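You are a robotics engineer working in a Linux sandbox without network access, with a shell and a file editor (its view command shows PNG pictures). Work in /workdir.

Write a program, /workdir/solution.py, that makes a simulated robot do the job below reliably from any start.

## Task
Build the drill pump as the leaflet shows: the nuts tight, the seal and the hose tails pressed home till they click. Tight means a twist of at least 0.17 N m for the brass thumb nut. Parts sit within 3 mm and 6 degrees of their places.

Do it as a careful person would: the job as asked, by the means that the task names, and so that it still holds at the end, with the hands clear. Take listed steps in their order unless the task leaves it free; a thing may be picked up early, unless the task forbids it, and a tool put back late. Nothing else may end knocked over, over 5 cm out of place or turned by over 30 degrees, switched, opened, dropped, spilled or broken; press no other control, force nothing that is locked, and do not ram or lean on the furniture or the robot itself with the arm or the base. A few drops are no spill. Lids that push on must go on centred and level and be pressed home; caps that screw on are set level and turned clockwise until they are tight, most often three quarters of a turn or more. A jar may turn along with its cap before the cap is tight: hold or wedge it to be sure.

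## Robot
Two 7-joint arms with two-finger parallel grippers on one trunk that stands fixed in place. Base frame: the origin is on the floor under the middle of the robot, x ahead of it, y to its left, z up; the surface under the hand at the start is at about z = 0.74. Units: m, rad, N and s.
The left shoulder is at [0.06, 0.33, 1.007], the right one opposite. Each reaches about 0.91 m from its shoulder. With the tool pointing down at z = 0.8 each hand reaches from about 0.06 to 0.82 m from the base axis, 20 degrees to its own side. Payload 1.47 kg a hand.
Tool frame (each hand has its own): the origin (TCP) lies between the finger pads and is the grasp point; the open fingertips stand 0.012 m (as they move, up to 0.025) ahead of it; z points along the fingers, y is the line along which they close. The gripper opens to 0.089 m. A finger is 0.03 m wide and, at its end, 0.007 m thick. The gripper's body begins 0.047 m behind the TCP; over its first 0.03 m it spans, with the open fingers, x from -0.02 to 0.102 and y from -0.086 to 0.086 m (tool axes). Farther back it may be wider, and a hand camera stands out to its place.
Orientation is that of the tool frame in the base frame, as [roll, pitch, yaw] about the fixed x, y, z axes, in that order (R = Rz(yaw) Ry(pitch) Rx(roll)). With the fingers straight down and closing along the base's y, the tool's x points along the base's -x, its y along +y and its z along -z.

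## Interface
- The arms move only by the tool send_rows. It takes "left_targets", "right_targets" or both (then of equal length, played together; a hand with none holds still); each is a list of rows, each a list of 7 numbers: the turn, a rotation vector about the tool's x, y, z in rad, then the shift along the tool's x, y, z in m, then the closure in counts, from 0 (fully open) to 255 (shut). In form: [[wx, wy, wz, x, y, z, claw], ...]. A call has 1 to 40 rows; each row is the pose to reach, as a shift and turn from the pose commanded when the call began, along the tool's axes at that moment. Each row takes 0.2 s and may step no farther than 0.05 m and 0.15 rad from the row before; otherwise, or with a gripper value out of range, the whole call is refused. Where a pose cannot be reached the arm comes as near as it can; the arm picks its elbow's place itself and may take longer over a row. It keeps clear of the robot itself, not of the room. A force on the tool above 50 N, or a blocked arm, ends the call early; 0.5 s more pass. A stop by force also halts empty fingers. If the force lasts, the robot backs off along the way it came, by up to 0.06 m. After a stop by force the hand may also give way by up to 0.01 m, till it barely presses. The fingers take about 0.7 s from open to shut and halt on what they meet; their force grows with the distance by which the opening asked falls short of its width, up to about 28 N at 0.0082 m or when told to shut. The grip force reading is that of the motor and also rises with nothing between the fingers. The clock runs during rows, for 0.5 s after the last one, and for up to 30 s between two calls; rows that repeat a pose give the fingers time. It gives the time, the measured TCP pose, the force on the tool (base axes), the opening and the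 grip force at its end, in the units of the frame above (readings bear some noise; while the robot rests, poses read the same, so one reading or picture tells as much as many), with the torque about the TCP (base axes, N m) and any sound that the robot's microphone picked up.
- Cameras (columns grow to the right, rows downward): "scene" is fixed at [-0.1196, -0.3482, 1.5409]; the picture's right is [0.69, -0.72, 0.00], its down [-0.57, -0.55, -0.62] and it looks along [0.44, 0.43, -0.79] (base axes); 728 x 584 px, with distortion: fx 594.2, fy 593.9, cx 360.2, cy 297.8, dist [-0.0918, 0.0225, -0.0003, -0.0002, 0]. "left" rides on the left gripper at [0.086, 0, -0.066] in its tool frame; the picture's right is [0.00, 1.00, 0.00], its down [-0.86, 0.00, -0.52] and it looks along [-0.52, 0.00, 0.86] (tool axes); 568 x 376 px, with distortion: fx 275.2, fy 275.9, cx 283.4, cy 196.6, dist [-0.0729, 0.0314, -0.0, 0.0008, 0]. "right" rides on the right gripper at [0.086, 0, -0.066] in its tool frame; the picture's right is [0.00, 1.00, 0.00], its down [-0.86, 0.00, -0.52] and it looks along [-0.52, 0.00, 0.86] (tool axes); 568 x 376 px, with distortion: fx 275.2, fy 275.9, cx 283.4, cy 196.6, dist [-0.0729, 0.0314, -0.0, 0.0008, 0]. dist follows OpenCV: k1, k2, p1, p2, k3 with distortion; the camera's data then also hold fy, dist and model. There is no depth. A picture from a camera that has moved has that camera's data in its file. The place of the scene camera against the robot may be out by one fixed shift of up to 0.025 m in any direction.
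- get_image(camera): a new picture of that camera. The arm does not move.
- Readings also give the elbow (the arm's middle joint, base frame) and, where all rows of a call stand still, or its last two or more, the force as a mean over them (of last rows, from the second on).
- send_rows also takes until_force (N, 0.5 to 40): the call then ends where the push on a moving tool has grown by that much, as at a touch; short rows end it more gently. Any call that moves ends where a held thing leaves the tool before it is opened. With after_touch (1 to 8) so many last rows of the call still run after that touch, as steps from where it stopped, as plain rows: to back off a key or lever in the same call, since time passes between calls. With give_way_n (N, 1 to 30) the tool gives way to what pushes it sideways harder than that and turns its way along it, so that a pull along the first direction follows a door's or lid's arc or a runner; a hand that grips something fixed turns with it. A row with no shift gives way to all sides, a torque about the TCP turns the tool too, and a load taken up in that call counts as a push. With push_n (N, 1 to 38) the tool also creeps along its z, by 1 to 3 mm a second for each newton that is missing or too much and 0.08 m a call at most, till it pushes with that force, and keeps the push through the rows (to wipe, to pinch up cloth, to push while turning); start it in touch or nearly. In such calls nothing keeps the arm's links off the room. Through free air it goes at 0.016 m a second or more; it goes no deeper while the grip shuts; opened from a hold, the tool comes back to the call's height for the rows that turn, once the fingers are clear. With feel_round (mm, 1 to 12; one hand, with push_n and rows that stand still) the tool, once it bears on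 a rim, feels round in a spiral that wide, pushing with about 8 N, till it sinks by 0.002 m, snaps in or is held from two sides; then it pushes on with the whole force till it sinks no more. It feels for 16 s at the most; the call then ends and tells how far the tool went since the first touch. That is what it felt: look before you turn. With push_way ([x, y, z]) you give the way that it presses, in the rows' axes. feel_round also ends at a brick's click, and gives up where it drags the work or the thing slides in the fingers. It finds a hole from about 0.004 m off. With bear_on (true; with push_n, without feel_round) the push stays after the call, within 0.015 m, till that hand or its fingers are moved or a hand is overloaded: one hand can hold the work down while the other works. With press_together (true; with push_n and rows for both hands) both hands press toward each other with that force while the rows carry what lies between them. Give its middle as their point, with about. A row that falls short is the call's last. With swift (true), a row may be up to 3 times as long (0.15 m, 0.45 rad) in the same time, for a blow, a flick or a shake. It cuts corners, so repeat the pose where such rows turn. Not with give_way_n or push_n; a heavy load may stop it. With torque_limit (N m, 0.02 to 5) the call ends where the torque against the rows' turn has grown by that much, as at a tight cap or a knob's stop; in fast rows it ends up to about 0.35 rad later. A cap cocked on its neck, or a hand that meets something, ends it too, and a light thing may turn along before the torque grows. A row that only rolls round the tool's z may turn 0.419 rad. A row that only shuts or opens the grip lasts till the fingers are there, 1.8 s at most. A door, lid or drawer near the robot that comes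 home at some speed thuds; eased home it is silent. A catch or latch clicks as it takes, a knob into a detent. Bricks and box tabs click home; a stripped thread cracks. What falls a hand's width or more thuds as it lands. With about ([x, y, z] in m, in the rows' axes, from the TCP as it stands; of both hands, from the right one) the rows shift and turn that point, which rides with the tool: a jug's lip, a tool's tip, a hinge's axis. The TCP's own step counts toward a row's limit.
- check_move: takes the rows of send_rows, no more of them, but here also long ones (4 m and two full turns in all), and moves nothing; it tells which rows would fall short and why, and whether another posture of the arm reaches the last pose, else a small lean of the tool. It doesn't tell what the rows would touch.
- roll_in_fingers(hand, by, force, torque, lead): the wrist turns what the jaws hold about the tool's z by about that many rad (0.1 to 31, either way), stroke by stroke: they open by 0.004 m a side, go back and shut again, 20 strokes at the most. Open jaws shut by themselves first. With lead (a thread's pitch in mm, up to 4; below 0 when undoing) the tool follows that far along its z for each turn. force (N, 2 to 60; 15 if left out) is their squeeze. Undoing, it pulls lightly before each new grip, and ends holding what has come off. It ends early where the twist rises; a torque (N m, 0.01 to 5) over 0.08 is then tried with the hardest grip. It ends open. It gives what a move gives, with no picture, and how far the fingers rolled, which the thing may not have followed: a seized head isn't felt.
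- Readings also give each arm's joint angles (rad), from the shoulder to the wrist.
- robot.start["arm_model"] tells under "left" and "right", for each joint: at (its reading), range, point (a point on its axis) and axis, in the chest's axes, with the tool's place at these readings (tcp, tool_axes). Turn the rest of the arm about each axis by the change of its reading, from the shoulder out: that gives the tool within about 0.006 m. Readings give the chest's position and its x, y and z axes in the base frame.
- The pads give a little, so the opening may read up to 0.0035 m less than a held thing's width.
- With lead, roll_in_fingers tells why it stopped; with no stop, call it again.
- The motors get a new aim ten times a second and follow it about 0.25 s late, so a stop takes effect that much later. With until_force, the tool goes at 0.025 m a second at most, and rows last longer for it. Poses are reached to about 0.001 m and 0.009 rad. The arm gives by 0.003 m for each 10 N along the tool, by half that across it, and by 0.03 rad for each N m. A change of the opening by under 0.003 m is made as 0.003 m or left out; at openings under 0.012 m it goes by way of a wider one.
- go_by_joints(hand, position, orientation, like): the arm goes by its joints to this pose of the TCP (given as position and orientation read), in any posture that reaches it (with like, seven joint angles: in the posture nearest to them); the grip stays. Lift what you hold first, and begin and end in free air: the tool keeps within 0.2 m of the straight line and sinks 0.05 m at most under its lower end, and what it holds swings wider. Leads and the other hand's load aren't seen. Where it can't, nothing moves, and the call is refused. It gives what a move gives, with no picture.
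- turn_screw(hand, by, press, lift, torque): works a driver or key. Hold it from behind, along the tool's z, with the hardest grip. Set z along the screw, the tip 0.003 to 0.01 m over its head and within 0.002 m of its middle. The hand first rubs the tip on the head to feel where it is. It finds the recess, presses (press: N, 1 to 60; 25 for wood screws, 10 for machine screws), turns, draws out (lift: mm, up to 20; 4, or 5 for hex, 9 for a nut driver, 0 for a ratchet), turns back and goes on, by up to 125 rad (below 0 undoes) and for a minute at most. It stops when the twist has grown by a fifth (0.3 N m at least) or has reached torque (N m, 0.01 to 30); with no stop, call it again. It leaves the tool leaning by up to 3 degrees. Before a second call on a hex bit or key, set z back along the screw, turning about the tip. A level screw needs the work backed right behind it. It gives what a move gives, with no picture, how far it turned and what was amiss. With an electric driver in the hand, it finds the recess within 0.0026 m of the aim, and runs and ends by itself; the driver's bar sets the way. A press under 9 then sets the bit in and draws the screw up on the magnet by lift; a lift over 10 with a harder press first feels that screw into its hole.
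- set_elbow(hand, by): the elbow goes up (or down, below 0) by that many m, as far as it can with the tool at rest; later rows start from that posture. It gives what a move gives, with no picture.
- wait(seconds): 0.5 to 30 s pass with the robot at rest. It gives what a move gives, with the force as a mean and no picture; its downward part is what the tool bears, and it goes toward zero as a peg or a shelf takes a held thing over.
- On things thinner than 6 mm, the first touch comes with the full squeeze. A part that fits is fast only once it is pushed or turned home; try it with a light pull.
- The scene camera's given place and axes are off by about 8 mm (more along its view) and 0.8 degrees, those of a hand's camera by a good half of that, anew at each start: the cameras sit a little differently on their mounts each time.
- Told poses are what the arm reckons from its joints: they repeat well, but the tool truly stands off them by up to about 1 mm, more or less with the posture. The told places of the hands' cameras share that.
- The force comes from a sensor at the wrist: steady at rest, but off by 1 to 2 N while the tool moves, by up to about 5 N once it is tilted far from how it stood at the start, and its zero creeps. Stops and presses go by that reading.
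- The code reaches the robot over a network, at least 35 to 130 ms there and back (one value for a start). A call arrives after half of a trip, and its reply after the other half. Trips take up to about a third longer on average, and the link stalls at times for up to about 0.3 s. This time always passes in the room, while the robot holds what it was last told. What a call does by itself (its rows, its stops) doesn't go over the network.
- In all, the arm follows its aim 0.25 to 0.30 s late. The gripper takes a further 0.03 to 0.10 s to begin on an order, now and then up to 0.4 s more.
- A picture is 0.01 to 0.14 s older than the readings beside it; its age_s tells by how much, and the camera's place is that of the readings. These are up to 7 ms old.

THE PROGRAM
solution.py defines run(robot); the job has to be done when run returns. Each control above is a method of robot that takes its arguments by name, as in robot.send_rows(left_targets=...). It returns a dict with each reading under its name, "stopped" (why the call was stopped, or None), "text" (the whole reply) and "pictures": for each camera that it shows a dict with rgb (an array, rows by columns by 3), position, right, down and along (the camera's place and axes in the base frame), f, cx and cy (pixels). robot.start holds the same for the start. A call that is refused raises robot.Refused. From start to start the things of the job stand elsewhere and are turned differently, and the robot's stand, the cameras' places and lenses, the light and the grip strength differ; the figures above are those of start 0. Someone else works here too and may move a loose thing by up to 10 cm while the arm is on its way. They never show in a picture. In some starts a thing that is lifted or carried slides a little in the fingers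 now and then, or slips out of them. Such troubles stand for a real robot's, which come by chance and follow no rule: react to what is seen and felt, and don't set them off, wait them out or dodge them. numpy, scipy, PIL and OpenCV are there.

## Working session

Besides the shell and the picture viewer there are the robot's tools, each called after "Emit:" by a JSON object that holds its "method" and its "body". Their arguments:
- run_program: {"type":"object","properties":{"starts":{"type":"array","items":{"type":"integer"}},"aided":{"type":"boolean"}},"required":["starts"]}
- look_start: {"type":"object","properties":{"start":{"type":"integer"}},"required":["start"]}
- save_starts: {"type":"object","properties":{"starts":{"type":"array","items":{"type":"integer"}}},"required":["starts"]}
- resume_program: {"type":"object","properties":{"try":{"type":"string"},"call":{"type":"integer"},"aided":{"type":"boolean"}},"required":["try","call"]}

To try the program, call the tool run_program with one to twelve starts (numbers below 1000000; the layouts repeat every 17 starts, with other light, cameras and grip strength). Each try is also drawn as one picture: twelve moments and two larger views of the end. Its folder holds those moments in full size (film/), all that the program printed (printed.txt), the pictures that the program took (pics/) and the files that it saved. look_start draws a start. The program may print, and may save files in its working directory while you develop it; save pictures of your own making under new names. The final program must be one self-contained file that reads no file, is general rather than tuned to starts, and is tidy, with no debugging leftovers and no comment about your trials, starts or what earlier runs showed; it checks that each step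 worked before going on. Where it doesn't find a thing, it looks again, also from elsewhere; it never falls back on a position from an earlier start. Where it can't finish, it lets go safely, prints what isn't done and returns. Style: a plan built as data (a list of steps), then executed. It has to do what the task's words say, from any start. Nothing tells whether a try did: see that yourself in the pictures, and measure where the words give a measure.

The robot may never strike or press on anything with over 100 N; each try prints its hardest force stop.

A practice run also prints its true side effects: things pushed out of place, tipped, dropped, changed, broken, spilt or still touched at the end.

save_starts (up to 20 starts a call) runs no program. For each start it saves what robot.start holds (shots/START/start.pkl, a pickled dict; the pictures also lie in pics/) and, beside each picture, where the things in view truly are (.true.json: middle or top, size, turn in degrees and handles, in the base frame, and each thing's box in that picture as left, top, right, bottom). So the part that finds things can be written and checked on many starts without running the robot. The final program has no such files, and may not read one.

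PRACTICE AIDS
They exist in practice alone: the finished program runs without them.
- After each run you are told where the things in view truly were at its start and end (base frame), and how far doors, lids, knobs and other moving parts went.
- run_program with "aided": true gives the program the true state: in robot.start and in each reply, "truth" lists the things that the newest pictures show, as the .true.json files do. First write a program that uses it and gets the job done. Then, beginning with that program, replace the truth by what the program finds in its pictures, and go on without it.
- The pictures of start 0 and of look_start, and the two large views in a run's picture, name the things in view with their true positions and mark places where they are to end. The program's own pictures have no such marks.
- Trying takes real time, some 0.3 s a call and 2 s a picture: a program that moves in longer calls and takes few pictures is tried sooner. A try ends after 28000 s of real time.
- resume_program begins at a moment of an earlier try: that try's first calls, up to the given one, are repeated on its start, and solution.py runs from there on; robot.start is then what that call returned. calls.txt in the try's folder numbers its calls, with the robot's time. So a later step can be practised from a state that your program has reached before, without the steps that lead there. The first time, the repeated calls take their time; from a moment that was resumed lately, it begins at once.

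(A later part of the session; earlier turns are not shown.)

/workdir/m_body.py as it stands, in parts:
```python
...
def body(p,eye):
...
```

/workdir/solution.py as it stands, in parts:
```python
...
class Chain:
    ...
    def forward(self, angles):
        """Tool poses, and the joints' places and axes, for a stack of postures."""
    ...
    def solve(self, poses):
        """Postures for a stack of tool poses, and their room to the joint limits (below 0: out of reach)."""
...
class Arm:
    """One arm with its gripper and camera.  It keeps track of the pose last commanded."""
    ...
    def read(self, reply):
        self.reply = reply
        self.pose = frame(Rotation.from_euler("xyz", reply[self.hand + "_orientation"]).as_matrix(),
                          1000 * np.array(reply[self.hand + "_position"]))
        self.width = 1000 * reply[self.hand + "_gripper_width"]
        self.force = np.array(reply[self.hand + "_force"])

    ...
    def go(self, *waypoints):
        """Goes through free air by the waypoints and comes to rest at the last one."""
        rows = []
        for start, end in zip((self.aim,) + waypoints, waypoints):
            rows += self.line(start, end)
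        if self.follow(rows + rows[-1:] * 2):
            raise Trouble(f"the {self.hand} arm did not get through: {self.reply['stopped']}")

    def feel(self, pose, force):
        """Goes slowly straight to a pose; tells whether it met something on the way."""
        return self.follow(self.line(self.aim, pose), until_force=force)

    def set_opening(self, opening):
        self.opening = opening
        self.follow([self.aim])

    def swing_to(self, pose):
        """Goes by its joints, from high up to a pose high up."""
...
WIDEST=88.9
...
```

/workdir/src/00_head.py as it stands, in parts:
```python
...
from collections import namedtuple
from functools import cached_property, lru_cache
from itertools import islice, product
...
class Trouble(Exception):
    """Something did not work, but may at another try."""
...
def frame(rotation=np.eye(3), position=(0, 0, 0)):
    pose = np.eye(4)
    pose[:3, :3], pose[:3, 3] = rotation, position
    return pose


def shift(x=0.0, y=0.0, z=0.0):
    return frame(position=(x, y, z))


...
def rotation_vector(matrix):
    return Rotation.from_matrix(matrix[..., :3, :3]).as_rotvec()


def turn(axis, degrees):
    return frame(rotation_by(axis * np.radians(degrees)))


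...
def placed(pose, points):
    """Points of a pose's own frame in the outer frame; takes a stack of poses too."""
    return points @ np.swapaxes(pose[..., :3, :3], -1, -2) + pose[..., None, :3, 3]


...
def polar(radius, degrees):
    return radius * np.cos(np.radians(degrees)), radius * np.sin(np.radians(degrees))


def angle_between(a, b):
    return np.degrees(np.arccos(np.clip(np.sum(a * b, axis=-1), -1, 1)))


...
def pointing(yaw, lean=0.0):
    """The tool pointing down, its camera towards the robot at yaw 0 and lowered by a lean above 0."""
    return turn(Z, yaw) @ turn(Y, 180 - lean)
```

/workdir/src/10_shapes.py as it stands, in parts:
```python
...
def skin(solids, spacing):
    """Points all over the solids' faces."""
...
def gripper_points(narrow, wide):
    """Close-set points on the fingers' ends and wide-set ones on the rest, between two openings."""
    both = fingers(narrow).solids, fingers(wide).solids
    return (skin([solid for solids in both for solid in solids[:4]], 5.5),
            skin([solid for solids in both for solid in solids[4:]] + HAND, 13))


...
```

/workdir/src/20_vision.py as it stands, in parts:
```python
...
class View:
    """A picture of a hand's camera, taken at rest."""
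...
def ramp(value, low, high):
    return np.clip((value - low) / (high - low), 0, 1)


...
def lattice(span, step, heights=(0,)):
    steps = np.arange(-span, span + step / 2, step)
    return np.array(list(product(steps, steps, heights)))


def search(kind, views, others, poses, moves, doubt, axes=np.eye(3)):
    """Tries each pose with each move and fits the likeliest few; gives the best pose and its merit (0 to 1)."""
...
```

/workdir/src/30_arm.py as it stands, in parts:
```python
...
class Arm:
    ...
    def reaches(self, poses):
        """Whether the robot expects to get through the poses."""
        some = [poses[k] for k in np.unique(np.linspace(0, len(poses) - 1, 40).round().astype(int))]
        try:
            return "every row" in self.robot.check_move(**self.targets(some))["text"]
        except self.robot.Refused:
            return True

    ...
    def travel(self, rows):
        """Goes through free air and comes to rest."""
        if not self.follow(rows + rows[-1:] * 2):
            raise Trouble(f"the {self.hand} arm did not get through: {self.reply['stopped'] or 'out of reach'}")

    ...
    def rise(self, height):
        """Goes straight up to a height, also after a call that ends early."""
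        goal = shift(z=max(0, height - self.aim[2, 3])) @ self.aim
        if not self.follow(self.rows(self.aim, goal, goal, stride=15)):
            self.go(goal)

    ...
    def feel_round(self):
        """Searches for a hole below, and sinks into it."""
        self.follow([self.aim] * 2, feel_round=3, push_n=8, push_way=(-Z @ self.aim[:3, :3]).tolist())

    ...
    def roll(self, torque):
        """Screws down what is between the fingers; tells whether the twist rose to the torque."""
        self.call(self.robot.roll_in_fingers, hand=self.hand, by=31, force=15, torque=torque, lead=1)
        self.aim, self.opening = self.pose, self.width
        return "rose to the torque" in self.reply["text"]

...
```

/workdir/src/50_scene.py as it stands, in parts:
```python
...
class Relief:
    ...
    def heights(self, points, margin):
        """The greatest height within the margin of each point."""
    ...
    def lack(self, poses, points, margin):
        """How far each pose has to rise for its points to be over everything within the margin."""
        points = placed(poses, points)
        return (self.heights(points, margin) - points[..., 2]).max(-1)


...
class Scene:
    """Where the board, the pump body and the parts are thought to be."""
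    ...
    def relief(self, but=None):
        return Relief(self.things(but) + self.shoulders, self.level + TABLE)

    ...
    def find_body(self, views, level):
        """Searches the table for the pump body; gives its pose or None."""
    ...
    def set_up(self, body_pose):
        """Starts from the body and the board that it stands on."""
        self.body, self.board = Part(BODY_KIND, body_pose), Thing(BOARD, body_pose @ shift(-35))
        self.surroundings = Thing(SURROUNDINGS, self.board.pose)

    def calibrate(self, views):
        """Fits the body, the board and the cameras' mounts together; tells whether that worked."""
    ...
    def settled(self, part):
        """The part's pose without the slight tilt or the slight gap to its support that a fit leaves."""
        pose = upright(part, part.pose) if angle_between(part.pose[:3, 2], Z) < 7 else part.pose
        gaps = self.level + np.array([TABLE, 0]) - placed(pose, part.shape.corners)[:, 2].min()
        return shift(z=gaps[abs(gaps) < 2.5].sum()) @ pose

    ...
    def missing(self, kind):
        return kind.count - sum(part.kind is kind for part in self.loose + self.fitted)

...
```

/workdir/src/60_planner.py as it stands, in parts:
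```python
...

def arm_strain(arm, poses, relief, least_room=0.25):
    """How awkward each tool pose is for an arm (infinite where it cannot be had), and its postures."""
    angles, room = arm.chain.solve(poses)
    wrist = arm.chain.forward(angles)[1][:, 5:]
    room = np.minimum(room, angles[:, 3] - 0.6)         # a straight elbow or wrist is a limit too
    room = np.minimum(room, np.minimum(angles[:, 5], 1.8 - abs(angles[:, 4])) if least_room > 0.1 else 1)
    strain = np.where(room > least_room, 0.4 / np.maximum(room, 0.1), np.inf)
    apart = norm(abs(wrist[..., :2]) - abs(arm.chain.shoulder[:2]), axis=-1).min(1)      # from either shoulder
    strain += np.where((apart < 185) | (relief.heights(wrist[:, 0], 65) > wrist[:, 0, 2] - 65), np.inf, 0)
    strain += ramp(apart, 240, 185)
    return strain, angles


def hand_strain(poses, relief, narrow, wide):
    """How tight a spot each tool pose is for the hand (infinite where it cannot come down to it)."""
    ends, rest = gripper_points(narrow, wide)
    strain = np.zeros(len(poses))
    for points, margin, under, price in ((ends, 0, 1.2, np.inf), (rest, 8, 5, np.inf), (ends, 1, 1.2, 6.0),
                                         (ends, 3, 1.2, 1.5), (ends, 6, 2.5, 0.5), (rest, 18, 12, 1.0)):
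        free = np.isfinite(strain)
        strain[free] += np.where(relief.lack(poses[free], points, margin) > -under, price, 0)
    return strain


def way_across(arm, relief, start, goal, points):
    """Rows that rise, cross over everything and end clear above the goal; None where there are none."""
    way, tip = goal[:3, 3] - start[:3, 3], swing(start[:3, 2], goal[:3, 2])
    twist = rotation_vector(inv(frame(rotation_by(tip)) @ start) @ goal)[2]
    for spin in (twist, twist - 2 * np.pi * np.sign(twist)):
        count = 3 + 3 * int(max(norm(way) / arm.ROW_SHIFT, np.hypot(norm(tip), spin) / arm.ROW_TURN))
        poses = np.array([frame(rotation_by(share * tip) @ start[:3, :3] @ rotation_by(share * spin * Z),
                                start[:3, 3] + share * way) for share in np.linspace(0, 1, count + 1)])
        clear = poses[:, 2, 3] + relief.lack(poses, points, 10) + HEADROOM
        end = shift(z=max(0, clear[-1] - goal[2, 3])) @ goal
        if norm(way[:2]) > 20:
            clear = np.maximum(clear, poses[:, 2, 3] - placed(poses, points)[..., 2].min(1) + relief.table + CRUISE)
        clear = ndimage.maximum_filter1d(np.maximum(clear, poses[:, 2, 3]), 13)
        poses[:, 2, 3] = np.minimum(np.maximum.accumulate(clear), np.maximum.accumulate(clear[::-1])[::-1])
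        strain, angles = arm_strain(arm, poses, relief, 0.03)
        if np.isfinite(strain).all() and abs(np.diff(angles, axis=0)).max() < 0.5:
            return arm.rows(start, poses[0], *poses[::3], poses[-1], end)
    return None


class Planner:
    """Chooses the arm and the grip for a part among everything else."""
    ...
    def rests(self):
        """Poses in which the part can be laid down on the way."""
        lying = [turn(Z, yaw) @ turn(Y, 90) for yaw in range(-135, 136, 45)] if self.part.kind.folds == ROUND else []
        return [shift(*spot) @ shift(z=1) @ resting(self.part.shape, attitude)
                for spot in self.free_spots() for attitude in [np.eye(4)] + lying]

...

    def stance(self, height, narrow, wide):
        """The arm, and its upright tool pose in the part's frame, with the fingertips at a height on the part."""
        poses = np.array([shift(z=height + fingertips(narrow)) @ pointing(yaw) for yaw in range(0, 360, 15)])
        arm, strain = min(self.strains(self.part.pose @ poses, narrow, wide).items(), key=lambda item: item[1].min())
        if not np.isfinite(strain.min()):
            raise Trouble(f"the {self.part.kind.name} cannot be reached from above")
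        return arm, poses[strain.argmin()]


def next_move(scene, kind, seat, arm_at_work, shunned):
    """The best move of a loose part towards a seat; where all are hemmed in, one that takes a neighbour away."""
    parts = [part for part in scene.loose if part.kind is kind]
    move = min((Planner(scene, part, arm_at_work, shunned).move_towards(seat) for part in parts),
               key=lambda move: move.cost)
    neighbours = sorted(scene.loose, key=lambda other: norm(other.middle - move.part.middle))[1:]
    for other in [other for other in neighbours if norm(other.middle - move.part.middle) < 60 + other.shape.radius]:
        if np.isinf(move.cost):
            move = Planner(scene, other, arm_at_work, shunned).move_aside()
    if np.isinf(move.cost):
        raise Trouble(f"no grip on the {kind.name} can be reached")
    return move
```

```bash
cd /workdir && python - <<'E'
def sub(f,a,b):
    s=open(f).read(); assert s.count(a)==1,(f,a,s.count(a)); open(f,'w').write(s.replace(a,b))
f='src/60_planner.py'
s=open(f).read()
a=s.index('def arm_strain'); b=s.index('def hand_strain')
s=s[:a]+'''def arm_strain(arm, poses, relief, in_passing=False):
    """How awkward each tool pose is for an arm (infinite where it cannot be had), and its postures."""
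    angles, room = arm.chain.solve(poses)
    wrist = arm.chain.forward(angles)[1][:, 5:]
    room = np.minimum(room, angles[:, 3] - 0.6)         # a straight elbow or wrist is a limit too
    if not in_passing:
        room = np.minimum(room, np.minimum(angles[:, 5], 1.8 - abs(angles[:, 4])))
    apart = norm(abs(wrist[..., :2]) - abs(arm.chain.shoulder[:2]), axis=-1).min(1)      # from either shoulder
    possible = (room > 0.03) & (apart > 165) if in_passing else (room > 0.25) & (apart > 185)
    possible &= relief.heights(wrist[:, 0], 65) < wrist[:, 0, 2] - 65
    return np.where(possible, 0.4 / np.maximum(room, 0.1) + ramp(apart, 240, 185), np.inf), angles


'''+s[b:]
s=s.replace("arm_strain(arm, poses, relief, 0.03)","arm_strain(arm, poses, relief, in_passing=True)")
s=s.replace('''    def stance(self''','''    def way_down(self, move):
        """The move of a part that is already held to a free place."""
        folds, hold = self.part.kind.folds, move.hold
        goals = np.array([rest @ turn(Z, 360 * k / folds) for rest in self.rests() for k in range(folds)])
        strains = self.strains(goals @ move.grip, round(hold.width), round(hold.opening))[move.arm]
        return move._replace(cost=strains.min(), goal=goals[strains.argmin()], is_final=False)

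    def stance(self''')
s=s.replace('''    parts = [part for part in scene.loose if part.kind is kind]
''','''    parts = [part for part in scene.loose if part.kind is kind]
    if not parts:
        raise Trouble(f"no loose {kind.name} is in sight")
''')
open(f,'w').write(s)
E
cat > src/70_job.py <<'E'
# ---------------------------------------------------------------- the job

Step = namedtuple("Step", "words action kind base seat", defaults=[None] * 3)       # seat: in the base's frame

BOARD_LEVEL, HIGH = 752.0, 1020.0
HOVER = 55.0                        # over a grip, for a picture
TIGHT = 0.25                        # N m

# Views, as the spot looked at (y towards the arm's own side), the distance, and the tool's yaw and lean.
OVERVIEWS = [(460, 0, 430, 180, -31), (400, 120, 400, 180, -20), (400, -120, 400, 180, -20)]
SURVEY = [(0, 0, 280, 180, 0), (-35, 120, 310, 270, -8), (-35, 140, 300, 90, -31), (0, 0, 280, 90, 0),
          (-35, 60, 300, 15, -5)]


def viewing(target, distance, yaw, lean):
    """The tool pose from which the hand's camera looks at a target."""
    pose = pointing(yaw, lean)
    return shift(*target - pose[:3, :3] @ (CAMERA + distance * SIGHT)) @ pose


def heading(pose):
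    """The yaw of a tool pose."""
    return np.degrees(np.arctan2(-pose[0, 1], pose[1, 1]))


def nearest_alike(kind, seat, pose):
    """The seat, spun as near to a pose as the kind's symmetry allows."""
    spin = np.degrees(rotation_vector(inv(seat) @ pose)[2])
    pitch = 360 / kind.folds
    return seat @ turn(Z, spin if kind.folds == ROUND else pitch * round(spin / pitch))


class Job:
    """The two arms at work, one at a time; the other waits at its side."""

    def __init__(self, robot):
        self.arms = [Arm(robot, hand) for hand in ("left", "right")]
        self.scene = Scene(self.arms)
        self.arm = self.arms[1]
        self.move = None                # the move of the part in the fingers
        self.shunned = []               # arms and tool poses that did not work
        self.clicked = set()

    # ------------------------------------------------------------ getting about

    def points(self):
        """Points of the hand and its load, in the tool's frame."""
        width = round(self.arm.width)
        load = [placed(inv(self.move.grip), skin(self.move.part.shape.solids, 8))] if self.move else []
        return np.vstack([*gripper_points(width, width), *load])

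    def way_to(self, pose, start=None):
        start = self.arm.aim if start is None else start
        rows = way_across(self.arm, self.scene.relief(), start, pose, self.points())
        if rows is None or not self.arm.reaches(rows):
            self.shunned.append((self.arm, pose))
            raise Trouble(f"the {self.arm.hand} arm has no way to its goal")
        return rows

    def swing(self, pose):
        """Goes by the joints to a pose high up, if need be upright first."""
        self.arm.rise(BOARD_LEVEL + 165)
        try:
            self.arm.swing_to(pose)
        except Trouble:
            self.arm.swing_to(shift(*pose[:3, 3]) @ pointing(heading(pose)))
            self.arm.go(pose)

    def over_board(self, yaw):
        return shift(*self.scene.board.pose[:2, 3] + (0, 60 * self.arm.side), HIGH) @ pointing(yaw)

    def park(self, step=None):
        if self.scene.board and self.arm.aim[2, 3] < BOARD_LEVEL + 165:
            self.arm.travel(self.way_to(self.over_board(heading(self.arm.aim))))
        self.swing(shift(120, 760 * self.arm.side, HIGH) @ pointing(-90 * self.arm.side))

    def take_over(self, arm):
        if arm is not self.arm:
            self.park()
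            self.arm = arm

    def approach(self, arm, pose, opening):
        """Brings a hand over a pose, its fingers set to an opening."""
        is_parked = arm is not self.arm
        self.take_over(arm)
        if is_parked:
            self.swing(self.over_board(heading(pose)))
        arm.set_opening(opening)
        arm.travel(self.way_to(shift(z=HOVER) @ pose))

    # ------------------------------------------------------------ looking

    def views_about(self, arm, spot, wanted):
        """Pictures with the fingers wide open; a view that the arm cannot get to is left out."""
        self.take_over(arm)
        arm.rise(BOARD_LEVEL + 165)
        arm.set_opening(WIDEST)
        views = []
        for x, y, distance, yaw, lean in wanted:
            with suppress(Trouble):
                self.swing(viewing(np.add(spot, (x, y * arm.side, 0)), distance, yaw * arm.side, lean))
                views.append(arm.look())
        return views

    def survey(self, spot):
        arms = sorted(self.arms, key=lambda arm: arm is not self.arm)
        return [view for arm in arms for view in self.views_about(arm, spot, SURVEY)]

    def get_bearings(self, step):
        scene = self.scene
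        for overview in OVERVIEWS:
            views = self.views_about(self.arms[0], (0, 0, BOARD_LEVEL), [overview])
            pose = scene.find_body(views, BOARD_LEVEL) if views else None
            if pose is not None:
                scene.set_up(pose)
                views += self.survey(pose[:3, 3])
                if scene.calibrate(views):
                    return scene.take_stock(views, 12)
        scene.board = None
        raise Trouble("the pump body is not in sight")

    def look_again(self, attempt):
        """Surveys the board anew, each time from somewhat elsewhere."""
        spot = self.scene.board.pose[:3, 3] + (35, 0, 0) + (*polar(min(70, 35 * attempt), 135 * attempt), 0)
        self.scene.take_stock(self.survey(spot), 12 + 6 * attempt)

    def seat_of(self, step):
        scene = self.scene
        return next(part for part in [scene.body] + scene.fitted if part.kind is step.base).pose @ step.seat

    def find_seat(self, step, view, held=()):
        """Fits the pump, and the step's base in it, to a picture from near by; gives the seat."""
        for part in [self.scene.body] + self.scene.fitted:
            if part.kind in (BODY_KIND, step.base) and not self.scene.confirm(part, [view], held):
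                raise Trouble(f"the {part.kind.name} is not where it was")
        return self.seat_of(step)

    def check_grip(self, view):
        """Fits the held part, which can slide and turn between the pads."""
        part, tool = self.move.part, self.arm.pose
        middle = shift(*placed(inv(self.move.grip), part.shape.middle[None])[0])
        poses = [tool @ middle @ turn(Y, pitch) @ inv(middle) @ inv(self.move.grip) for pitch in range(-24, 25, 4)]
        slides = lattice(8, 1)[:, [0, 2, 1]] @ tool[:3, :3].T
        doubt = np.r_[1.5, 0.3, 1.5, np.radians([0.5, 3, 0.5 if part.kind is not GASKET_KIND else 3])]
        pose, merit = search(part.kind, [view], [], poses, slides, doubt, tool[:3, :3])
        if merit > PLAUSIBLE:
            self.move = self.move._replace(grip=inv(pose) @ tool)
        part.pose, part.merit = tool @ inv(self.move.grip), merit

    # ------------------------------------------------------------ handling

    def pick(self, move):
        arm, part, hold = move.arm, move.part, move.hold
        self.approach(arm, part.pose @ move.grip, hold.opening)
        if not self.scene.confirm(part, [arm.look()]):
            self.scene.loose.remove(part)
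            raise Trouble(f"the {part.kind.name} is not where it was")
        part.pose = self.scene.settled(part)
        pose = part.pose @ move.grip
        ends, _ = gripper_points(round(hold.width), round(hold.opening))
        pose = shift(z=np.clip(self.scene.relief(but=part).lack(pose, ends, 0) + 1, 0, 2)) @ pose
        height = arm.aim[2, 3]
        arm.go(shift(z=height - pose[2, 3]) @ pose)
        if not arm.feel(pose, 5):
            self.shunned.append((arm, pose))
            raise Trouble(f"the fingers met something beside the {part.kind.name}")
        arm.set_opening(0)
        if abs(arm.width - hold.width) > 2.5:
            self.shunned.append((arm, pose))
            raise Trouble(f"the fingers did not get the {part.kind.name}")
        self.scene.loose.remove(part)
        self.move = move._replace(grip=inv(part.pose) @ arm.pose)
        arm.travel(arm.rows(arm.aim, shift(z=30) @ arm.aim, stride=8))

    def carry(self):
        """Takes the held part to a place over its goal."""
        self.arm.travel(self.way_to(shift(z=20) @ self.move.goal @ self.move.grip))
        if abs(self.arm.width - self.move.hold.width) > 2.5:
            raise Trouble(f"the {self.move.part.kind.name} slipped")

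    def let_go(self):
        """Opens the fingers and draws them up; gives the part, at its last known pose."""
        part, arm = self.move.part, self.arm
        part.pose = arm.pose @ inv(self.move.grip)
        arm.set_opening(self.move.hold.opening)
        self.move = None
        arm.rise(arm.aim[2, 3] + HOVER)
        return part

    def lay_down(self):
        self.carry()
        self.check_grip(self.arm.look())
        pose = self.move.goal @ self.move.grip
        self.arm.go(shift(z=self.arm.aim[2, 3] - pose[2, 3]) @ pose)
        self.arm.feel(shift(z=-1) @ pose, 3, stride=2.5)
        self.scene.loose.append(self.let_go())

    def insert(self, step):
        """Lowers the held part into its seat, until it can be left to sink."""
        arm, kind = self.arm, step.kind
        self.carry()
        hover = arm.aim
        for _ in range(3):
            view = arm.look()
            self.check_grip(view)
            seat = nearest_alike(kind, self.find_seat(step, view, [self.move.part]), self.move.goal)
            pose = seat @ self.move.grip
            arm.go(shift(z=hover[2, 3] - pose[2, 3]) @ pose)
            if arm.feel(shift(z=kind.release) @ pose, 4, stride=2.5):
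                return
            if arm.pose[2, 3] - pose[2, 3] > kind.entry - 4:
                arm.feel_round()
            if arm.pose[2, 3] - pose[2, 3] < kind.entry - 4:
                return
            arm.rise(hover[2, 3])
        self.shunned.append((arm, pose))
        raise Trouble(f"the {kind.name} does not go in")

    def put_in(self, step):
        """Takes a part to its seat, by way of another place where it has to be gripped anew."""
        for _ in range(5):
            self.pick(next_move(self.scene, step.kind, self.seat_of(step), self.arm, self.shunned))
            if self.move.is_final:
                self.insert(step)
                part = self.let_go()
                view = self.arm.look()
                part.pose = nearest_alike(step.kind, self.find_seat(step, view, [part]), part.pose)
                self.scene.fitted.append(part)
                return
            self.lay_down()
        raise Trouble(f"the {step.kind.name} cannot be brought to its seat")

    def stand_over(self, step, height, narrow, wide):
        """Brings the fingers over the part in the step's seat; gives it and their pose at a height on it."""
        seat = self.seat_of(step)
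        part = min((part for part in self.scene.fitted if part.kind is step.kind),
                   key=lambda part: norm(part.pose[:3, 3] - seat[:3, 3]))
        arm, stance = Planner(self.scene, part, self.arm, self.shunned).stance(height, narrow, wide)
        self.approach(arm, part.pose @ stance, wide)
        self.find_seat(step, arm.look())
        pose = part.pose @ stance
        arm.go(shift(z=arm.aim[2, 3] - pose[2, 3]) @ pose)
        return part, pose

    def tighten(self, step):
        part, pose = self.stand_over(step, 6, 24, 32)
        arm = self.arm
        if not arm.feel(pose, 5):
            raise Trouble("the fingers met something beside the nut")
        is_tight = any(arm.roll(TIGHT) for _ in range(5))
        arm.rise(pose[2, 3] + HOVER)
        if not is_tight:
            raise Trouble("the nut does not get tight")
        part.pose = part.pose @ shift(z=-6)

    def press(self, step):
        """Presses a part home with the fingertips, until it clicks."""
        opening = 17 if step.kind is SEAL_KIND else 0
        part, pose = self.stand_over(step, step.kind.shape.corners[:, 2].max(), opening, opening)
        arm, clicks = self.arm, self.arm.clicks
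        arm.feel(shift(z=2) @ pose, 5)
        for force in (24, 34):
            if arm.clicks == clicks:
                arm.feel(shift(z=-20) @ pose, force, stride=1)
        arm.rise(pose[2, 3] + HOVER)
        if arm.clicks == clicks:
            raise Trouble(f"the {step.kind.name} does not click")

    # ------------------------------------------------------------ steps

    def free_hand(self):
        """Puts down what is still held, and lifts the open fingers clear."""
        arm = self.arm
        if self.move and arm.width > 2:
            self.move = Planner(self.scene, self.move.part, arm, []).way_down(self.move)
            with suppress(Trouble):
                self.lay_down()
        if self.move:
            self.let_go()
        elif arm.opening == 0 and arm.width > 2:
            arm.set_opening(arm.width + 8)
        arm.rise(BOARD_LEVEL + 165)

    def do(self, step):
        """Tries a step, with a new look round after each mishap; tells whether it got done."""
        self.shunned = []
        for attempt in range(6):
            try:
                if attempt and self.scene.board:
                    self.look_again(attempt - 1)
                step.action(self, step)
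                return True
            except Trouble as trouble:
                print(f"{step.words}: {trouble}")
                with suppress(Trouble):
                    self.free_hand()
        return False


def make_plan():
    def put(words, kind, seat, base=BODY_KIND):
        return Step(words, Job.put_in, kind, base, seat)

    plan = [Step("find the pump body and the parts", Job.get_bearings),
            put("set the rotor into the body", ROTOR_KIND, shift(z=7))]
    plan += [put(f"slide vane {k + 1} into its slot", VANE_KIND, turn(Z, 90 * k) @ shift(19.1, 0, 9), ROTOR_KIND)
             for k in range(4)]
    plan += [put("lay the gasket on", GASKET_KIND, shift(z=40)), put("set the cover on", COVER_KIND, shift(z=43))]
    for k, stud in enumerate(STUDS):
        nut = put(f"set nut {k + 1} on its stud", NUT_KIND, shift(*stud, 56))
        plan += [nut, nut._replace(words=f"tighten nut {k + 1}", action=Job.tighten)]
    seal = put("set the seal on the shaft", SEAL_KIND, shift(z=59))
    plan += [seal, seal._replace(words="press the seal home", action=Job.press)]
    for k, port in enumerate(PORTS):
        tail = put(f"set hose tail {k + 1} into its port", TAIL_KIND, shift(*port, 30))
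        plan += [tail, tail._replace(words=f"press hose tail {k + 1} home", action=Job.press)]
    return plan + [Step("take the hands away", Job.park)]


def run(robot):
    job, plan = Job(robot), make_plan()
    for number, step in enumerate(plan):
        if not job.do(step):
            with suppress(Trouble):
                job.park()
            print("Not done: " + "; ".join(step.words for step in plan[number:]) + ".")
            return
    print("The pump is built.")
E
sed -i 's/^from functools import/from contextlib import suppress\nfrom functools import/' src/00_head.py
cat > dev/log.py <<'E'


# ---- development logging
import pickle, time as _time
LOG = dict(views=[], truth=[], f=open('log.txt', 'w'), t0=_time.time())
def say(*a):
    print(*a, file=LOG['f'], flush=True)
def r1(x, n=1): return np.round(np.array(x, float), n).tolist()
def pstr(P): return f"{r1(P[:3,3])} tilt{angle_between(P[:3,2],Z):.1f} yaw{np.degrees(np.arctan2(P[1,0],P[0,0])):.1f}"
_call = Arm.call
def call(self, control, **a):
    n = LOG['n'] = LOG.get('n', 0) + 1
    try: _call(self, control, **a)
    except Trouble as x: say('   refused', x); raise
    r = self.reply; opts = {k: v for k, v in a.items() if k in ('until_force', 'feel_round', 'by')}
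    extra = [l for l in r['text'].split('\n') if l.split(':')[0].split(' ')[0] not in ('time_s', 'chest') and not l.startswith(('left_', 'right_'))]
    if opts or extra and any('stops so far' not in e for e in extra):
        say(f"   t{r['time_s']:.0f} {self.hand[0]} {opts} at {r1(self.pose[:3,3])} w{self.width:.1f} F{r[self.hand+'_force']} j3 {r[self.hand+'_joint angles'][2]}", [e[:110] for e in extra if 'stops so far' not in e])
Arm.call = call
def look(self):
    r = self.robot.get_image(camera=self.hand); v = View(r['pictures'][self.hand], self)
    LOG['truth'] = r.get('truth') or []; job = LOG['job']; sc = job.scene
    LOG['views'].append(dict(hand=self.hand, picture=r['pictures'][self.hand], pose=self.pose, width=self.width, truth=LOG['truth'], tag=LOG.get('tag'), step=LOG.get('step'),
        mount=self.mount, wb=self.white_balance, body=sc.body and sc.body.pose, board=sc.board and sc.board.pose, loose=[(p.kind.name, p.pose) for p in sc.loose], fitted=[(p.kind.name, p.pose) for p in sc.fitted],
        held=job.move and (job.move.part.kind.name, job.move.grip)))
    v.number = len(LOG['views']) - 1
    return v
Arm.look = look
def true_of(part):
    T = [t for t in LOG['truth'] if part.kind.name in t['name'] and 'centre' in t]
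    if not T: return ''
    t = min(T, key=lambda t: norm(1000 * np.array(t['centre']) - part.middle))
    c = placed(part.pose, part.shape.middle[None])[0]
    return f"err{r1(c - 1000 * np.array(t['centre']))}"
_confirm = Scene.confirm
def confirm(self, part, views, held=()):
    old = part.pose; ok = _confirm(self, part, views, held)
    if len(views) == 1 or not ok: say(f"   v{views[0].number} confirm {part.kind.name} {ok} m{part.merit:.2f} moved{r1(part.pose[:3,3]-old[:3,3])}{r1(np.degrees(rotation_vector(part.pose@inv(old))))} {true_of(part)}")
    return ok
Scene.confirm = confirm
_stock = Scene.take_stock
def take_stock(self, *a):
    _stock(self, *a); say('   stock', pstr(self.body.pose), [(p.kind.name[-5:], round(float(p.merit), 2)) for p in self.loose if p.merit < 0.5], 'missing', [k.name for k in KINDS if self.missing(k)])
Scene.take_stock = take_stock
def wrap(name, before=None, after=None):
    f = getattr(Job, name)
    def g(self, *a):
        LOG['job'] = self; old = LOG.get('tag'); LOG['tag'] = name; b = before and before(self, *a)
        try: r = f(self, *a)
        except Trouble as x: say('   TROUBLE in', name, x); raise
        finally: LOG['tag'] = old
        after and after(self, b, *a); return r
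    setattr(Job, name, g)
def step_note(self, step):
    LOG['step'] = step.words; say(f"== {step.words} (t{self.arm.reply['time_s']:.0f}, real {_time.time()-LOG['t0']:.0f}, v{len(LOG['views'])})")
wrap('do', step_note)
wrap('pick', lambda s, m: say(f"  pick {m.part.kind.name} {m.arm.hand} cost{m.cost:.1f} final={m.is_final} part {pstr(m.part.pose)} tooltilt {angle_between((m.part.pose@m.grip)[:3,2],-Z):.0f}>{angle_between((m.goal@m.grip)[:3,2],-Z):.0f}"))
def grip_note(self, old, view):
    P = inv(self.move.grip); O = inv(old); mid = self.move.part.shape.middle[None]
    say(f"   v{view.number} grip m{self.move.part.merit:.2f} slid{r1((placed(P,mid)-placed(O,mid))[0])}{r1(np.degrees(rotation_vector(P@inv(O))))} {true_of(self.move.part)} track{r1(self.arm.pose[:3,3]-self.arm.aim[:3,3])}")
wrap('check_grip', lambda s, v: s.move.grip, grip_note)
for _n in ('insert', 'lay_down', 'look_again', 'put_in', 'get_bearings', 'stand_over', 'free_hand'): wrap(_n)
_run = run
def run(robot):
    global make_plan
    plan = make_plan(); make_plan = lambda: [s for s in plan if not any(w in s.words for w in SKIP)]
    try: _run(robot)
    finally: pickle.dump(LOG['views'], open('views.pkl', 'wb')); print('real', round(_time.time() - LOG['t0']))
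E
cat > build.sh <<'E'
#!/bin/sh
# build.sh [SKIP list]: with an argument, the logging build
cd /workdir
if [ $# -eq 0 ]; then cat src/*.py > solution.py; else (cat src/*.py dev/log.py; echo "SKIP = $1") > solution.py; fi
python -c "import ast;ast.parse(open('solution.py').read())" && wc -l solution.py
E
chmod +x build.sh; ./build.sh "['tighten']"
```

```text
1520 solution.py
```

Emit:
{"method": "run_program", "body": {"starts": [4,13], "aided": true}}

```text
start 4: the program ran to its end; ended at 863 s after 489 calls; force stops 0; side effects: none; picture: runs/024_start4/film.png
truly, at the start (base frame, m): pump rotor middle [0.532, 0.072, 0.791], turned -107.0 degrees; pump vane middle [0.29, 0.32, 0.764], turned 0.0 degrees; pump vane middle [0.29, 0.275, 0.764], turned 0.0 degrees; pump vane middle [0.29, 0.23, 0.764], turned 0.0 degrees; pump vane middle [0.29, 0.185, 0.764], turned 0.0 degrees; pump gasket middle [0.477, -0.135, 0.763], turned -90.0 degrees; pump cover middle [0.512, 0.269, 0.763], turned -105.0 degrees; brass thumb nut middle [0.554, -0.032, 0.761], turned 151.0 degrees; brass thumb nut middle [0.295, 0.089, 0.761], turned 75.0 degrees; brass thumb nut middle [0.209, -0.157, 0.751], turned 89.0 degrees; shaft seal middle [0.356, 0.354, 0.758], turned -142.0 degrees; hose tail middle [0.321, -0.039, 0.764], turned 87.0 degrees; hose tail middle [0.385, -0.108, 0.764], turned 36.0 degrees; blue work t-shirt middle [0.449, 0.506, 0.79], its own corners (two of the hem, then the upper outer ends) [[0.406, 0.408, 0.746], [0.425, 0.44, 0.745], [0.489, 0.41, 0.774], [0.474, 0.41, 0.748]], the middle of its top edge [0.47, 0.565, 0.822], 12% lying open; grey laundry tub middle [0.455, 0.51, 0.782], turned -90.0 degrees; pump body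 middle [0.426, 0.07, 0.784], turned -90.0 degrees
truly, at the end (base frame, m): pump rotor middle [0.435, 0.07, 0.798], turned -94.0 degrees; pump vane middle [0.29, 0.32, 0.764], turned 0.0 degrees; pump vane middle [0.411, 0.071, 0.78], turned 177.0 degrees; pump vane middle [0.437, 0.09, 0.78], turned 86.0 degrees; pump vane middle [0.258, 0.004, 0.754], turned 0.0 degrees; pump gasket middle [0.477, -0.135, 0.763], turned -90.0 degrees; pump cover middle [0.512, 0.269, 0.763], turned -105.0 degrees; brass thumb nut middle [0.554, -0.032, 0.761], turned 151.0 degrees; brass thumb nut middle [0.295, 0.089, 0.761], turned 75.0 degrees; brass thumb nut middle [0.209, -0.157, 0.751], turned 89.0 degrees; shaft seal middle [0.356, 0.354, 0.758], turned -142.0 degrees; hose tail middle [0.327, -0.042, 0.765], turned -2.0 degrees; hose tail middle [0.384, -0.107, 0.764], turned 125.0 degrees
slide vane 2 into its slot: the right arm has no way to its goal
slide vane 2 into its slot: the left arm has no way to its goal
slide vane 2 into its slot: the vane does not go in
slide vane 3 into its slot: the right arm has no way to its goal
slide vane 3 into its slot: the right arm has no way to its goal
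slide vane 3 into its slot: the right arm has no way to its goal
slide vane 3 into its slot: the right arm has no way to its goal
slide vane 3 into its slot: the right arm has no way to its goal
slide vane 3 into its slot: the right arm has no way to its goal
Not done: slide vane 3 into its slot; slide vane 4 into its slot; lay the gasket on; set the cover on; set nut 1 on its stud; set nut 2 on its stud; set nut 3 on its stud; set the seal on the shaft; press the seal home; set hose tail 1 into its port; press hose tail 1 home; set hose tail 2 into its port; press hose tail 2 home; take the hands away.
real 617

start 13: the program ran to its end; ended at 698 s after 410 calls; force stops 0; side effects: none; picture: runs/024_start13/film.png
truly, at the start (base frame, m): pump rotor middle [0.544, 0.237, 0.791], turned 136.0 degrees; pump vane middle [0.39, 0.32, 0.764], turned 0.0 degrees; pump vane middle [0.39, 0.275, 0.764], turned 0.0 degrees; pump vane middle [0.39, 0.23, 0.764], turned 0.0 degrees; pump vane middle [0.39, 0.185, 0.764], turned 0.0 degrees; pump gasket middle [0.577, -0.135, 0.763], turned -90.0 degrees; pump cover middle [0.658, 0.179, 0.763], turned 171.0 degrees; brass thumb nut middle [0.365, 0.121, 0.761], turned 143.0 degrees; brass thumb nut middle [0.396, -0.063, 0.761], turned 5.0 degrees; brass thumb nut middle [0.416, 0.035, 0.761], turned -60.0 degrees; shaft seal middle [0.328, 0.272, 0.758], turned 93.0 degrees; hose tail middle [0.358, 0.073, 0.764], turned 43.0 degrees; hose tail middle [0.491, -0.13, 0.764], turned 53.0 degrees; pump body middle [0.526, 0.07, 0.784], turned -90.0 degrees; pump parts board middle [0.49, 0.07, 0.753], turned -90.0 degrees; earplug box middle [0.475, -0.315, 0.791], turned -98.0 degrees
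truly, at the end (base frame, m): pump rotor middle [0.528, 0.074, 0.798], turned -165.0 degrees; pump vane middle [0.546, 0.079, 0.78], turned 15.0 degrees; pump vane middle [0.533, 0.056, 0.78], turned -75.0 degrees; pump vane middle [0.51, 0.069, 0.78], turned 14.0 degrees; pump vane middle [0.523, 0.095, 0.78], turned -78.0 degrees; pump gasket middle [0.58, -0.123, 0.763], turned -97.0 degrees; pump cover middle [0.659, 0.179, 0.762], turned 170.0 degrees; brass thumb nut middle [0.365, 0.121, 0.761], turned 143.0 degrees; brass thumb nut middle [0.396, -0.063, 0.761], turned 5.0 degrees; brass thumb nut middle [0.416, 0.035, 0.761], turned -60.0 degrees; shaft seal middle [0.328, 0.272, 0.758], turned 93.0 degrees; hose tail middle [0.361, 0.066, 0.765], turned -28.0 degrees; hose tail middle [0.496, -0.135, 0.765], turned -13.0 degrees
slide vane 1 into its slot: the vane does not go in
lay the gasket on: the fingers did not get the gasket
lay the gasket on: the fingers did not get the gasket
lay the gasket on: the fingers did not get the gasket
lay the gasket on: the right arm has no way to its goal
lay the gasket on: the left arm has no way to its goal
lay the gasket on: the right arm has no way to its goal
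Not done: lay the gasket on; set the cover on; set nut 1 on its stud; set nut 2 on its stud; set nut 3 on its stud; set the seal on the shaft; press the seal home; set hose tail 1 into its port; press hose tail 1 home; set hose tail 2 into its port; press hose tail 2 home; take the hands away.
real 533
```

```bash
cd /workdir && cut -c1-230 runs/024_start4/log.txt | head -90
```

```text
== find the pump body and the parts (t0, real 0, v0)
   t1 r {} at [381.6, -86.2, 1070.1] w88.8 F[-0.1, -0.1, -0.1] j3 -0.129 ["right joints allow a turn about the tool's z of: [6.283, -0.524]"]
   t6 l {} at [528.1, 346.9, 1038.7] w88.8 F[0.0, -0.2, 0.0] j3 -1.772 ["left joints allow a turn about the tool's z of: [6.109, -0.698]"]
   t7 l {} at [528.1, 346.8, 1038.7] w88.8 F[-0.1, -0.3, 0.1] j3 -1.772 ["left joints allow a turn about the tool's z of: [6.109, -0.698]"]
   t8 l {} at [528.1, 346.9, 1038.7] w88.8 F[0.0, -0.2, 0.1] j3 -1.772 ["left joints allow a turn about the tool's z of: [6.109, -0.698]"]
   t13 l {} at [421.5, 0.3, 1080.5] w88.8 F[-1.1, 0.2, 0.2] j3 0.03 ["left joints allow a turn about the tool's z of: [4.189, -1.92]"]
   t14 l {} at [421.5, 0.3, 1080.6] w88.8 F[-1.0, 0.2, 0.2] j3 0.03 ["left joints allow a turn about the tool's z of: [4.189, -1.92]"]
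   t14 l {} at [421.5, 0.3, 1080.6] w88.8 F[-1.1, 0.2, 0.1] j3 0.03 ["left joints allow a turn about the tool's z of: [4.189, -1.92]"]
   t17 l {} at [481.6, 71.8, 925.2] w88.8 F[-0.1, -0.2, 0.2] j3 -0.023 ["left joints allow a turn about the tool's z of: [3.665, -2.443]"]
   t20 l {} at [388.3, 237.1, 958.7] w88.8 F[0.7, -0.4, 0.1] j3 -0.009 ["left joints allow a turn about the tool's z of: [5.934, -1.222]"]
   t27 l {} at [388.3, 251.0, 950.0] w88.8 F[-2.1, 0.8, 0.9] j3 -0.033 ["left joints allow a turn about the tool's z of: [1.222, -5.236]"]
   t30 l {} at [423.5, 13.1, 925.4] w88.8 F[-0.3, -0.2, 0.2] j3 0.141 ["left joints allow a turn about the tool's z of: [2.094, -3.84]"]
   t33 l {} at [338.0, 118.4, 947.8] w88.8 F[0.0, -0.4, 0.2] j3 -0.014 ["left joints allow a turn about the tool's z of: [0.873, -6.283]"]
   t38 r {} at [120.2, -760.3, 1019.9] w88.8 F[0.1, 0.1, -0.1] j3 -0.045 ["right joints allow a turn about the tool's z of: [2.967, -3.142]"]
   t39 r {} at [120.2, -760.3, 1019.9] w88.8 F[0.0, 0.2, 0.0] j3 -0.045 ["right joints allow a turn about the tool's z of: [2.967, -3.142]"]
   t40 r {} at [120.2, -760.3, 1019.9] w88.8 F[0.1, 0.1, 0.0] j3 -0.045 ["right joints allow a turn about the tool's z of: [2.967, -3.142]"]
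   t44 r {} at [482.0, 71.8, 925.3] w88.8 F[-0.1, 0.0, -0.2] j3 0.017 ["right joints allow a turn about the tool's z of: [2.443, -4.014]"]
   t48 r {} at [388.7, -94.0, 959.3] w88.8 F[0.1, 0.0, -0.2] j3 -0.005 ["right joints allow a turn about the tool's z of: [0.698, -5.411]"]
   t54 r {} at [388.4, -107.4, 950.9] w88.8 F[0.1, 0.3, -0.5] j3 -0.007 ["right joints allow a turn about the tool's z of: [4.887, -2.793]"]
   t57 r {} at [423.8, 129.9, 925.3] w88.8 F[-0.1, 0.0, -0.3] j3 0.037 ["right joints allow a turn about the tool's z of: [4.189, -2.967]"]
   stock [424.6, 70.0, 753.3] tilt0.0 yaw0.2 [] missing []
== set the rotor into the body (t60, real 57, v11)
  pick rotor right cost1.8 final=True part [531.6, 72.5, 752.7] tilt0.0 yaw73.3 tooltilt 0>0
   t86 r {} at [338.3, 24.5, 947.9] w18.4 F[0.3, 0.4, -0.1] j3 0.061 ["right joints allow a turn about the tool's z of: [5.061, -0.873]"]
   t93 r {} at [531.4, 72.7, 877.6] w18.4 F[0.3, 0.4, 0.0] j3 -0.284 ["right joints allow a turn about the tool's z of: [2.793, -4.014]"]
   v11 confirm rotor True m0.74 moved[-0.1, 0.1, -0.2][-0.0, -0.0, -0.0] err[-0.5, 0.6, 0.9]
   t94 r {} at [531.5, 72.7, 877.6] w18.4 F[0.1, 0.5, -0.2] j3 -0.284 ["right joints allow a turn about the tool's z of: [2.793, -4.014]"]
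   t97 r {'until_force': 5} at [531.0, 72.7, 822.0] w18.4 F[0.0, 0.0, 0.0] j3 -0.297 ["right joints allow a turn about the tool's z of: [2.793, -4.189]"]
   t98 r {} at [531.1, 72.6, 822.3] w10.0 F[0.0, -0.3, 0.1] j3 -0.298 ["right joints allow a turn about the tool's z of: [2.793, -4.189]"]
   t100 r {} at [531.6, 72.5, 852.2] w10.0 F[0.1, 0.1, -4.2] j3 -0.304 ["right joints allow a turn about the tool's z of: [2.793, -4.014]"]
   t103 r {} at [424.5, 69.8, 877.3] w10.0 F[-0.2, 0.0, -4.5] j3 -0.234 ["right joints allow a turn about the tool's z of: [3.142, -3.665]"]
   v12 grip m0.63 slid[-1.9, -0.2, 2.3][-0.1, 2.9, 0.0] err[-3.0, -0.5, -2.2] track[0.3, -0.1, -0.6]
   v12 confirm pump body True m0.77 moved[0.1, 0.3, 0.1][-0.0, -0.0, 0.1] err[-0.4, 0.3, 1.4]
   t104 r {} at [427.6, 71.3, 877.8] w10.0 F[0.1, 0.1, -4.2] j3 -0.225 ["right joints allow a turn about the tool's z of: [3.142, -3.665]"]
   t108 r {'until_force': 4} at [427.1, 71.0, 832.9] w10.0 F[0.0, 0.3, -4.0] j3 -0.209 ["right joints allow a turn about the tool's z of: [3.142, -4.189]"]
   t109 r {} at [427.2, 71.1, 833.1] w18.4 F[0.0, -0.1, -0.1] j3 -0.209 ["right joints allow a turn about the tool's z of: [3.142, -4.189]"]
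   t111 r {} at [427.6, 71.1, 888.3] w18.4 F[0.2, 0.2, -0.3] j3 -0.25 ["right joints allow a turn about the tool's z of: [3.142, -3.665]"]
   v13 confirm pump body True m0.79 moved[0.3, -0.0, -0.2][0.0, 0.0, -0.0] err[-0.1, 0.3, 1.2]
== slide vane 1 into its slot (t111, real 83, v14)
  pick vane right cost7.1 final=True part [288.5, 229.7, 752.6] tilt0.0 yaw0.3 tooltilt 0>0
   t112 r {} at [427.6, 71.2, 888.2] w12.4 F[0.2, 0.2, -0.3] j3 -0.25 ["right joints allow a turn about the tool's z of: [3.142, -3.665]"]
   t116 r {} at [291.0, 229.7, 846.2] w12.4 F[-0.1, -0.2, -0.1] j3 -0.166 ["right joints allow a turn about the tool's z of: [2.269, -4.712]"]
   v14 confirm vane True m0.54 moved[0.1, 0.2, 0.0][0.0, 0.0, -3.1] err[-1.4, -0.1, 0.6]
   t117 r {} at [291.4, 229.6, 846.3] w12.4 F[-0.1, 0.1, -0.1] j3 -0.209 ["right joints allow a turn about the tool's z of: [2.269, -4.712]"]
   t120 r {'until_force': 5} at [291.5, 229.7, 791.4] w12.4 F[-0.1, 0.1, 0.2] j3 -0.19 ["right joints allow a turn about the tool's z of: [2.269, -4.712]"]
   t121 r {} at [291.5, 229.7, 791.5] w4.9 F[0.1, 0.0, 0.2] j3 -0.19 ["right joints allow a turn about the tool's z of: [2.269, -4.712]"]
   t123 r {} at [291.4, 230.0, 821.0] w4.9 F[0.1, 0.0, -0.1] j3 -0.195 ["right joints allow a turn about the tool's z of: [2.269, -4.712]"]
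   t127 r {} at [425.0, 92.5, 893.1] w4.9 F[0.0, 0.1, -0.2] j3 0.017 ["right joints allow a turn about the tool's z of: [4.363, -2.443]"]
   v15 grip m0.01 slid[0.0, 0.0, 0.0][0.0, 0.0, 0.0] err[-0.1, -0.4, 0.3] track[0.1, 0.2, 0.1]
   v15 confirm pump body True m0.81 moved[-0.2, -0.6, 0.1][0.0, -0.0, -0.0] err[-0.3, -0.3, 1.3]
   v15 confirm rotor True m0.61 moved[-0.6, 0.3, -0.1][0.0, -0.0, -0.6] err[-0.8, 0.0, 1.7]
   t129 r {} at [424.5, 91.7, 893.1] w4.9 F[0.0, 0.1, 0.0] j3 0.016 ["right joints allow a turn about the tool's z of: [4.363, -2.443]"]
   t136 r {'until_force': 4} at [424.5, 92.0, 820.2] w4.9 F[0.0, 0.0, 0.3] j3 -0.021 ["right joints allow a turn about the tool's z of: [4.363, -2.967]"]
   t136 r {} at [424.5, 91.9, 820.2] w12.7 F[0.2, 0.0, 0.2] j3 -0.021 ["right joints allow a turn about the tool's z of: [4.363, -2.967]"]
   t138 r {} at [424.3, 92.0, 875.2] w12.7 F[-0.1, 0.0, 0.0] j3 -0.014 ["right joints allow a turn about the tool's z of: [4.363, -2.443]"]
   v16 confirm pump body True m0.78 moved[-0.2, -0.1, 0.2][-0.0, -0.0, -0.0] err[-0.5, -0.3, 1.5]
   v16 confirm rotor True m0.64 moved[0.1, 0.1, 0.1][0.0, 0.0, 0.1] err[-0.9, 0.1, 2.0]
== slide vane 2 into its slot (t138, real 102, v17)
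  pick vane right cost7.2 final=True part [288.7, 184.5, 752.7] tilt0.0 yaw1.8 tooltilt 0>0
   t140 r {} at [424.2, 91.9, 875.2] w12.7 F[0.0, 0.0, -0.1] j3 -0.014 ["right joints allow a turn about the tool's z of: [4.363, -2.443]"]
   t144 r {} at [291.8, 184.7, 846.5] w12.7 F[0.1, 0.1, 0.1] j3 -0.18 ["right joints allow a turn about the tool's z of: [2.443, -4.712]"]
   v17 confirm vane True m0.40 moved[2.3, 0.4, -0.0][-0.0, 0.0, -2.9] err[1.0, -0.1, 0.6]
   t145 r {} at [293.9, 184.5, 846.6] w12.7 F[0.0, 0.2, 0.2] j3 -0.187 ["right joints allow a turn about the tool's z of: [2.443, -4.712]"]
   t148 r {'until_force': 5} at [293.8, 184.6, 790.7] w12.7 F[0.0, 0.3, 0.1] j3 -0.166 ["right joints allow a turn about the tool's z of: [2.443, -4.712]"]
   t149 r {} at [293.8, 184.7, 790.9] w4.9 F[0.1, 0.2, 0.5] j3 -0.166 ["right joints allow a turn about the tool's z of: [2.443, -4.712]"]
   t151 r {} at [293.7, 184.5, 821.3] w4.9 F[-0.2, -0.2, -0.1] j3 -0.171 ["right joints allow a turn about the tool's z of: [2.443, -4.712]"]
   TROUBLE in insert the right arm has no way to its goal
   TROUBLE in put_in the right arm has no way to its goal
   t154 r {} at [262.5, 23.9, 811.8] w4.9 F[0.0, 0.1, 0.1] j3 -0.192 ["right joints allow a turn about the tool's z of: [1.92, -4.014]"]
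   v18 grip m0.01 slid[0.0, 0.0, 0.0][0.0, 0.0, 0.0] err[0.7, 0.0, 0.6] track[0.2, -0.3, -0.1]
   t156 r {} at [262.6, 24.0, 812.0] w4.9 F[-0.1, 0.1, 0.0] j3 -0.192 ["right joints allow a turn about the tool's z of: [1.92, -4.014]"]
   t158 r {'until_force': 3} at [262.6, 23.7, 791.1] w4.9 F[-0.1, 0.3, 0.1] j3 -0.183 ["right joints allow a turn about the tool's z of: [2.094, -4.189]"]
   t159 r {} at [262.6, 23.7, 791.1] w12.7 F[0.0, 0.3, 0.2] j3 -0.183 ["right joints allow a turn about the tool's z of: [2.094, -4.189]"]
   t161 r {} at [262.8, 24.1, 846.6] w12.7 F[-0.1, 0.3, -0.3] j3 -0.18 ["right joints allow a turn about the tool's z of: [1.92, -4.014]"]
   t162 r {} at [262.5, 24.0, 916.8] w12.7 F[0.0, -0.1, -0.1] j3 -0.161 ["right joints allow a turn about the tool's z of: [1.92, -4.189]"]
   t163 r {} at [262.6, 24.1, 917.0] w12.7 F[-0.1, -0.1, 0.1] j3 -0.161 ["right joints allow a turn about the tool's z of: [1.92, -4.189]"]
   t165 r {} at [262.5, 24.0, 917.0] w88.3 F[0.0, 0.0, 0.1] j3 -0.161 ["right joints allow a turn about the tool's z of: [1.92, -4.189]"]
   t166 r {} at [262.5, 24.1, 917.0] w88.3 F[0.0, -0.1, 0.0] j3 -0.161 ["right joints allow a turn about the tool's z of: [1.92, -4.189]"]
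   t168 r {} at [482.6, 70.4, 926.1] w88.3 F[-0.1, 0.1, 0.0] j3 0.019 ["right joints allow a turn about the tool's z of: [2.443, -4.014]"]
   t172 r {} at [388.7, -95.7, 959.3] w88.3 F[0.2, 0.0, 0.2] j3 0.0 ["right joints allow a turn about the tool's z of: [0.698, -5.411]"]
   t178 r {} at [389.1, -109.1, 951.2] w88.3 F[0.1, 0.7, -0.3] j3 -0.03 ["right joints allow a turn about the tool's z of: [4.887, -2.793]"]
   t181 r {} at [424.5, 128.3, 925.8] w88.3 F[-0.1, 0.2, 0.0] j3 0.024 ["right joints allow a turn about the tool's z of: [4.189, -2.967]"]
   t185 r {} at [339.1, 23.1, 947.8] w88.3 F[0.0, 0.0, 0.0] j3 0.086 ["right joints allow a turn about the tool's z of: [5.061, -0.873]"]
   t190 l {} at [120.3, 760.0, 1020.1] w88.8 F[-0.3, -0.3, 0.2] j3 -0.028 ["left joints allow a turn about the tool's z of: [3.142, -2.967]"]
   t191 l {} at [120.3, 760.0, 1020.1] w88.8 F[-0.3, -0.3, 0.3] j3 -0.028 ["left joints allow a turn about the tool's z of: [3.142, -2.967]"]
   t192 l {} at [120.3, 760.0, 1020.1] w88.8 F[-0.2, -0.2, 0.3] j3 -0.028 ["left joints allow a turn about the tool's z of: [3.142, -2.967]"]
   t196 l {} at [482.9, 69.9, 925.7] w88.8 F[-0.2, 0.0, 0.2] j3 0.059 ["left joints allow a turn about the tool's z of: [3.665, -2.443]"]
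   t199 l {} at [388.9, 235.6, 959.8] w88.8 F[0.5, -0.7, 0.1] j3 0.003 ["left joints allow a turn about the tool's z of: [5.934, -1.222]"]
   t206 l {} at [389.4, 248.6, 951.4] w88.8 F[-2.4, 0.8, 0.8] j3 -0.028 ["left joints allow a turn about the tool's z of: [1.222, -5.236]"]
   t209 l {} at [424.2, 11.3, 926.1] w88.8 F[-0.3, -0.2, 0.0] j3 0.162 ["left joints allow a turn about the tool's z of: [2.094, -3.84]"]
```

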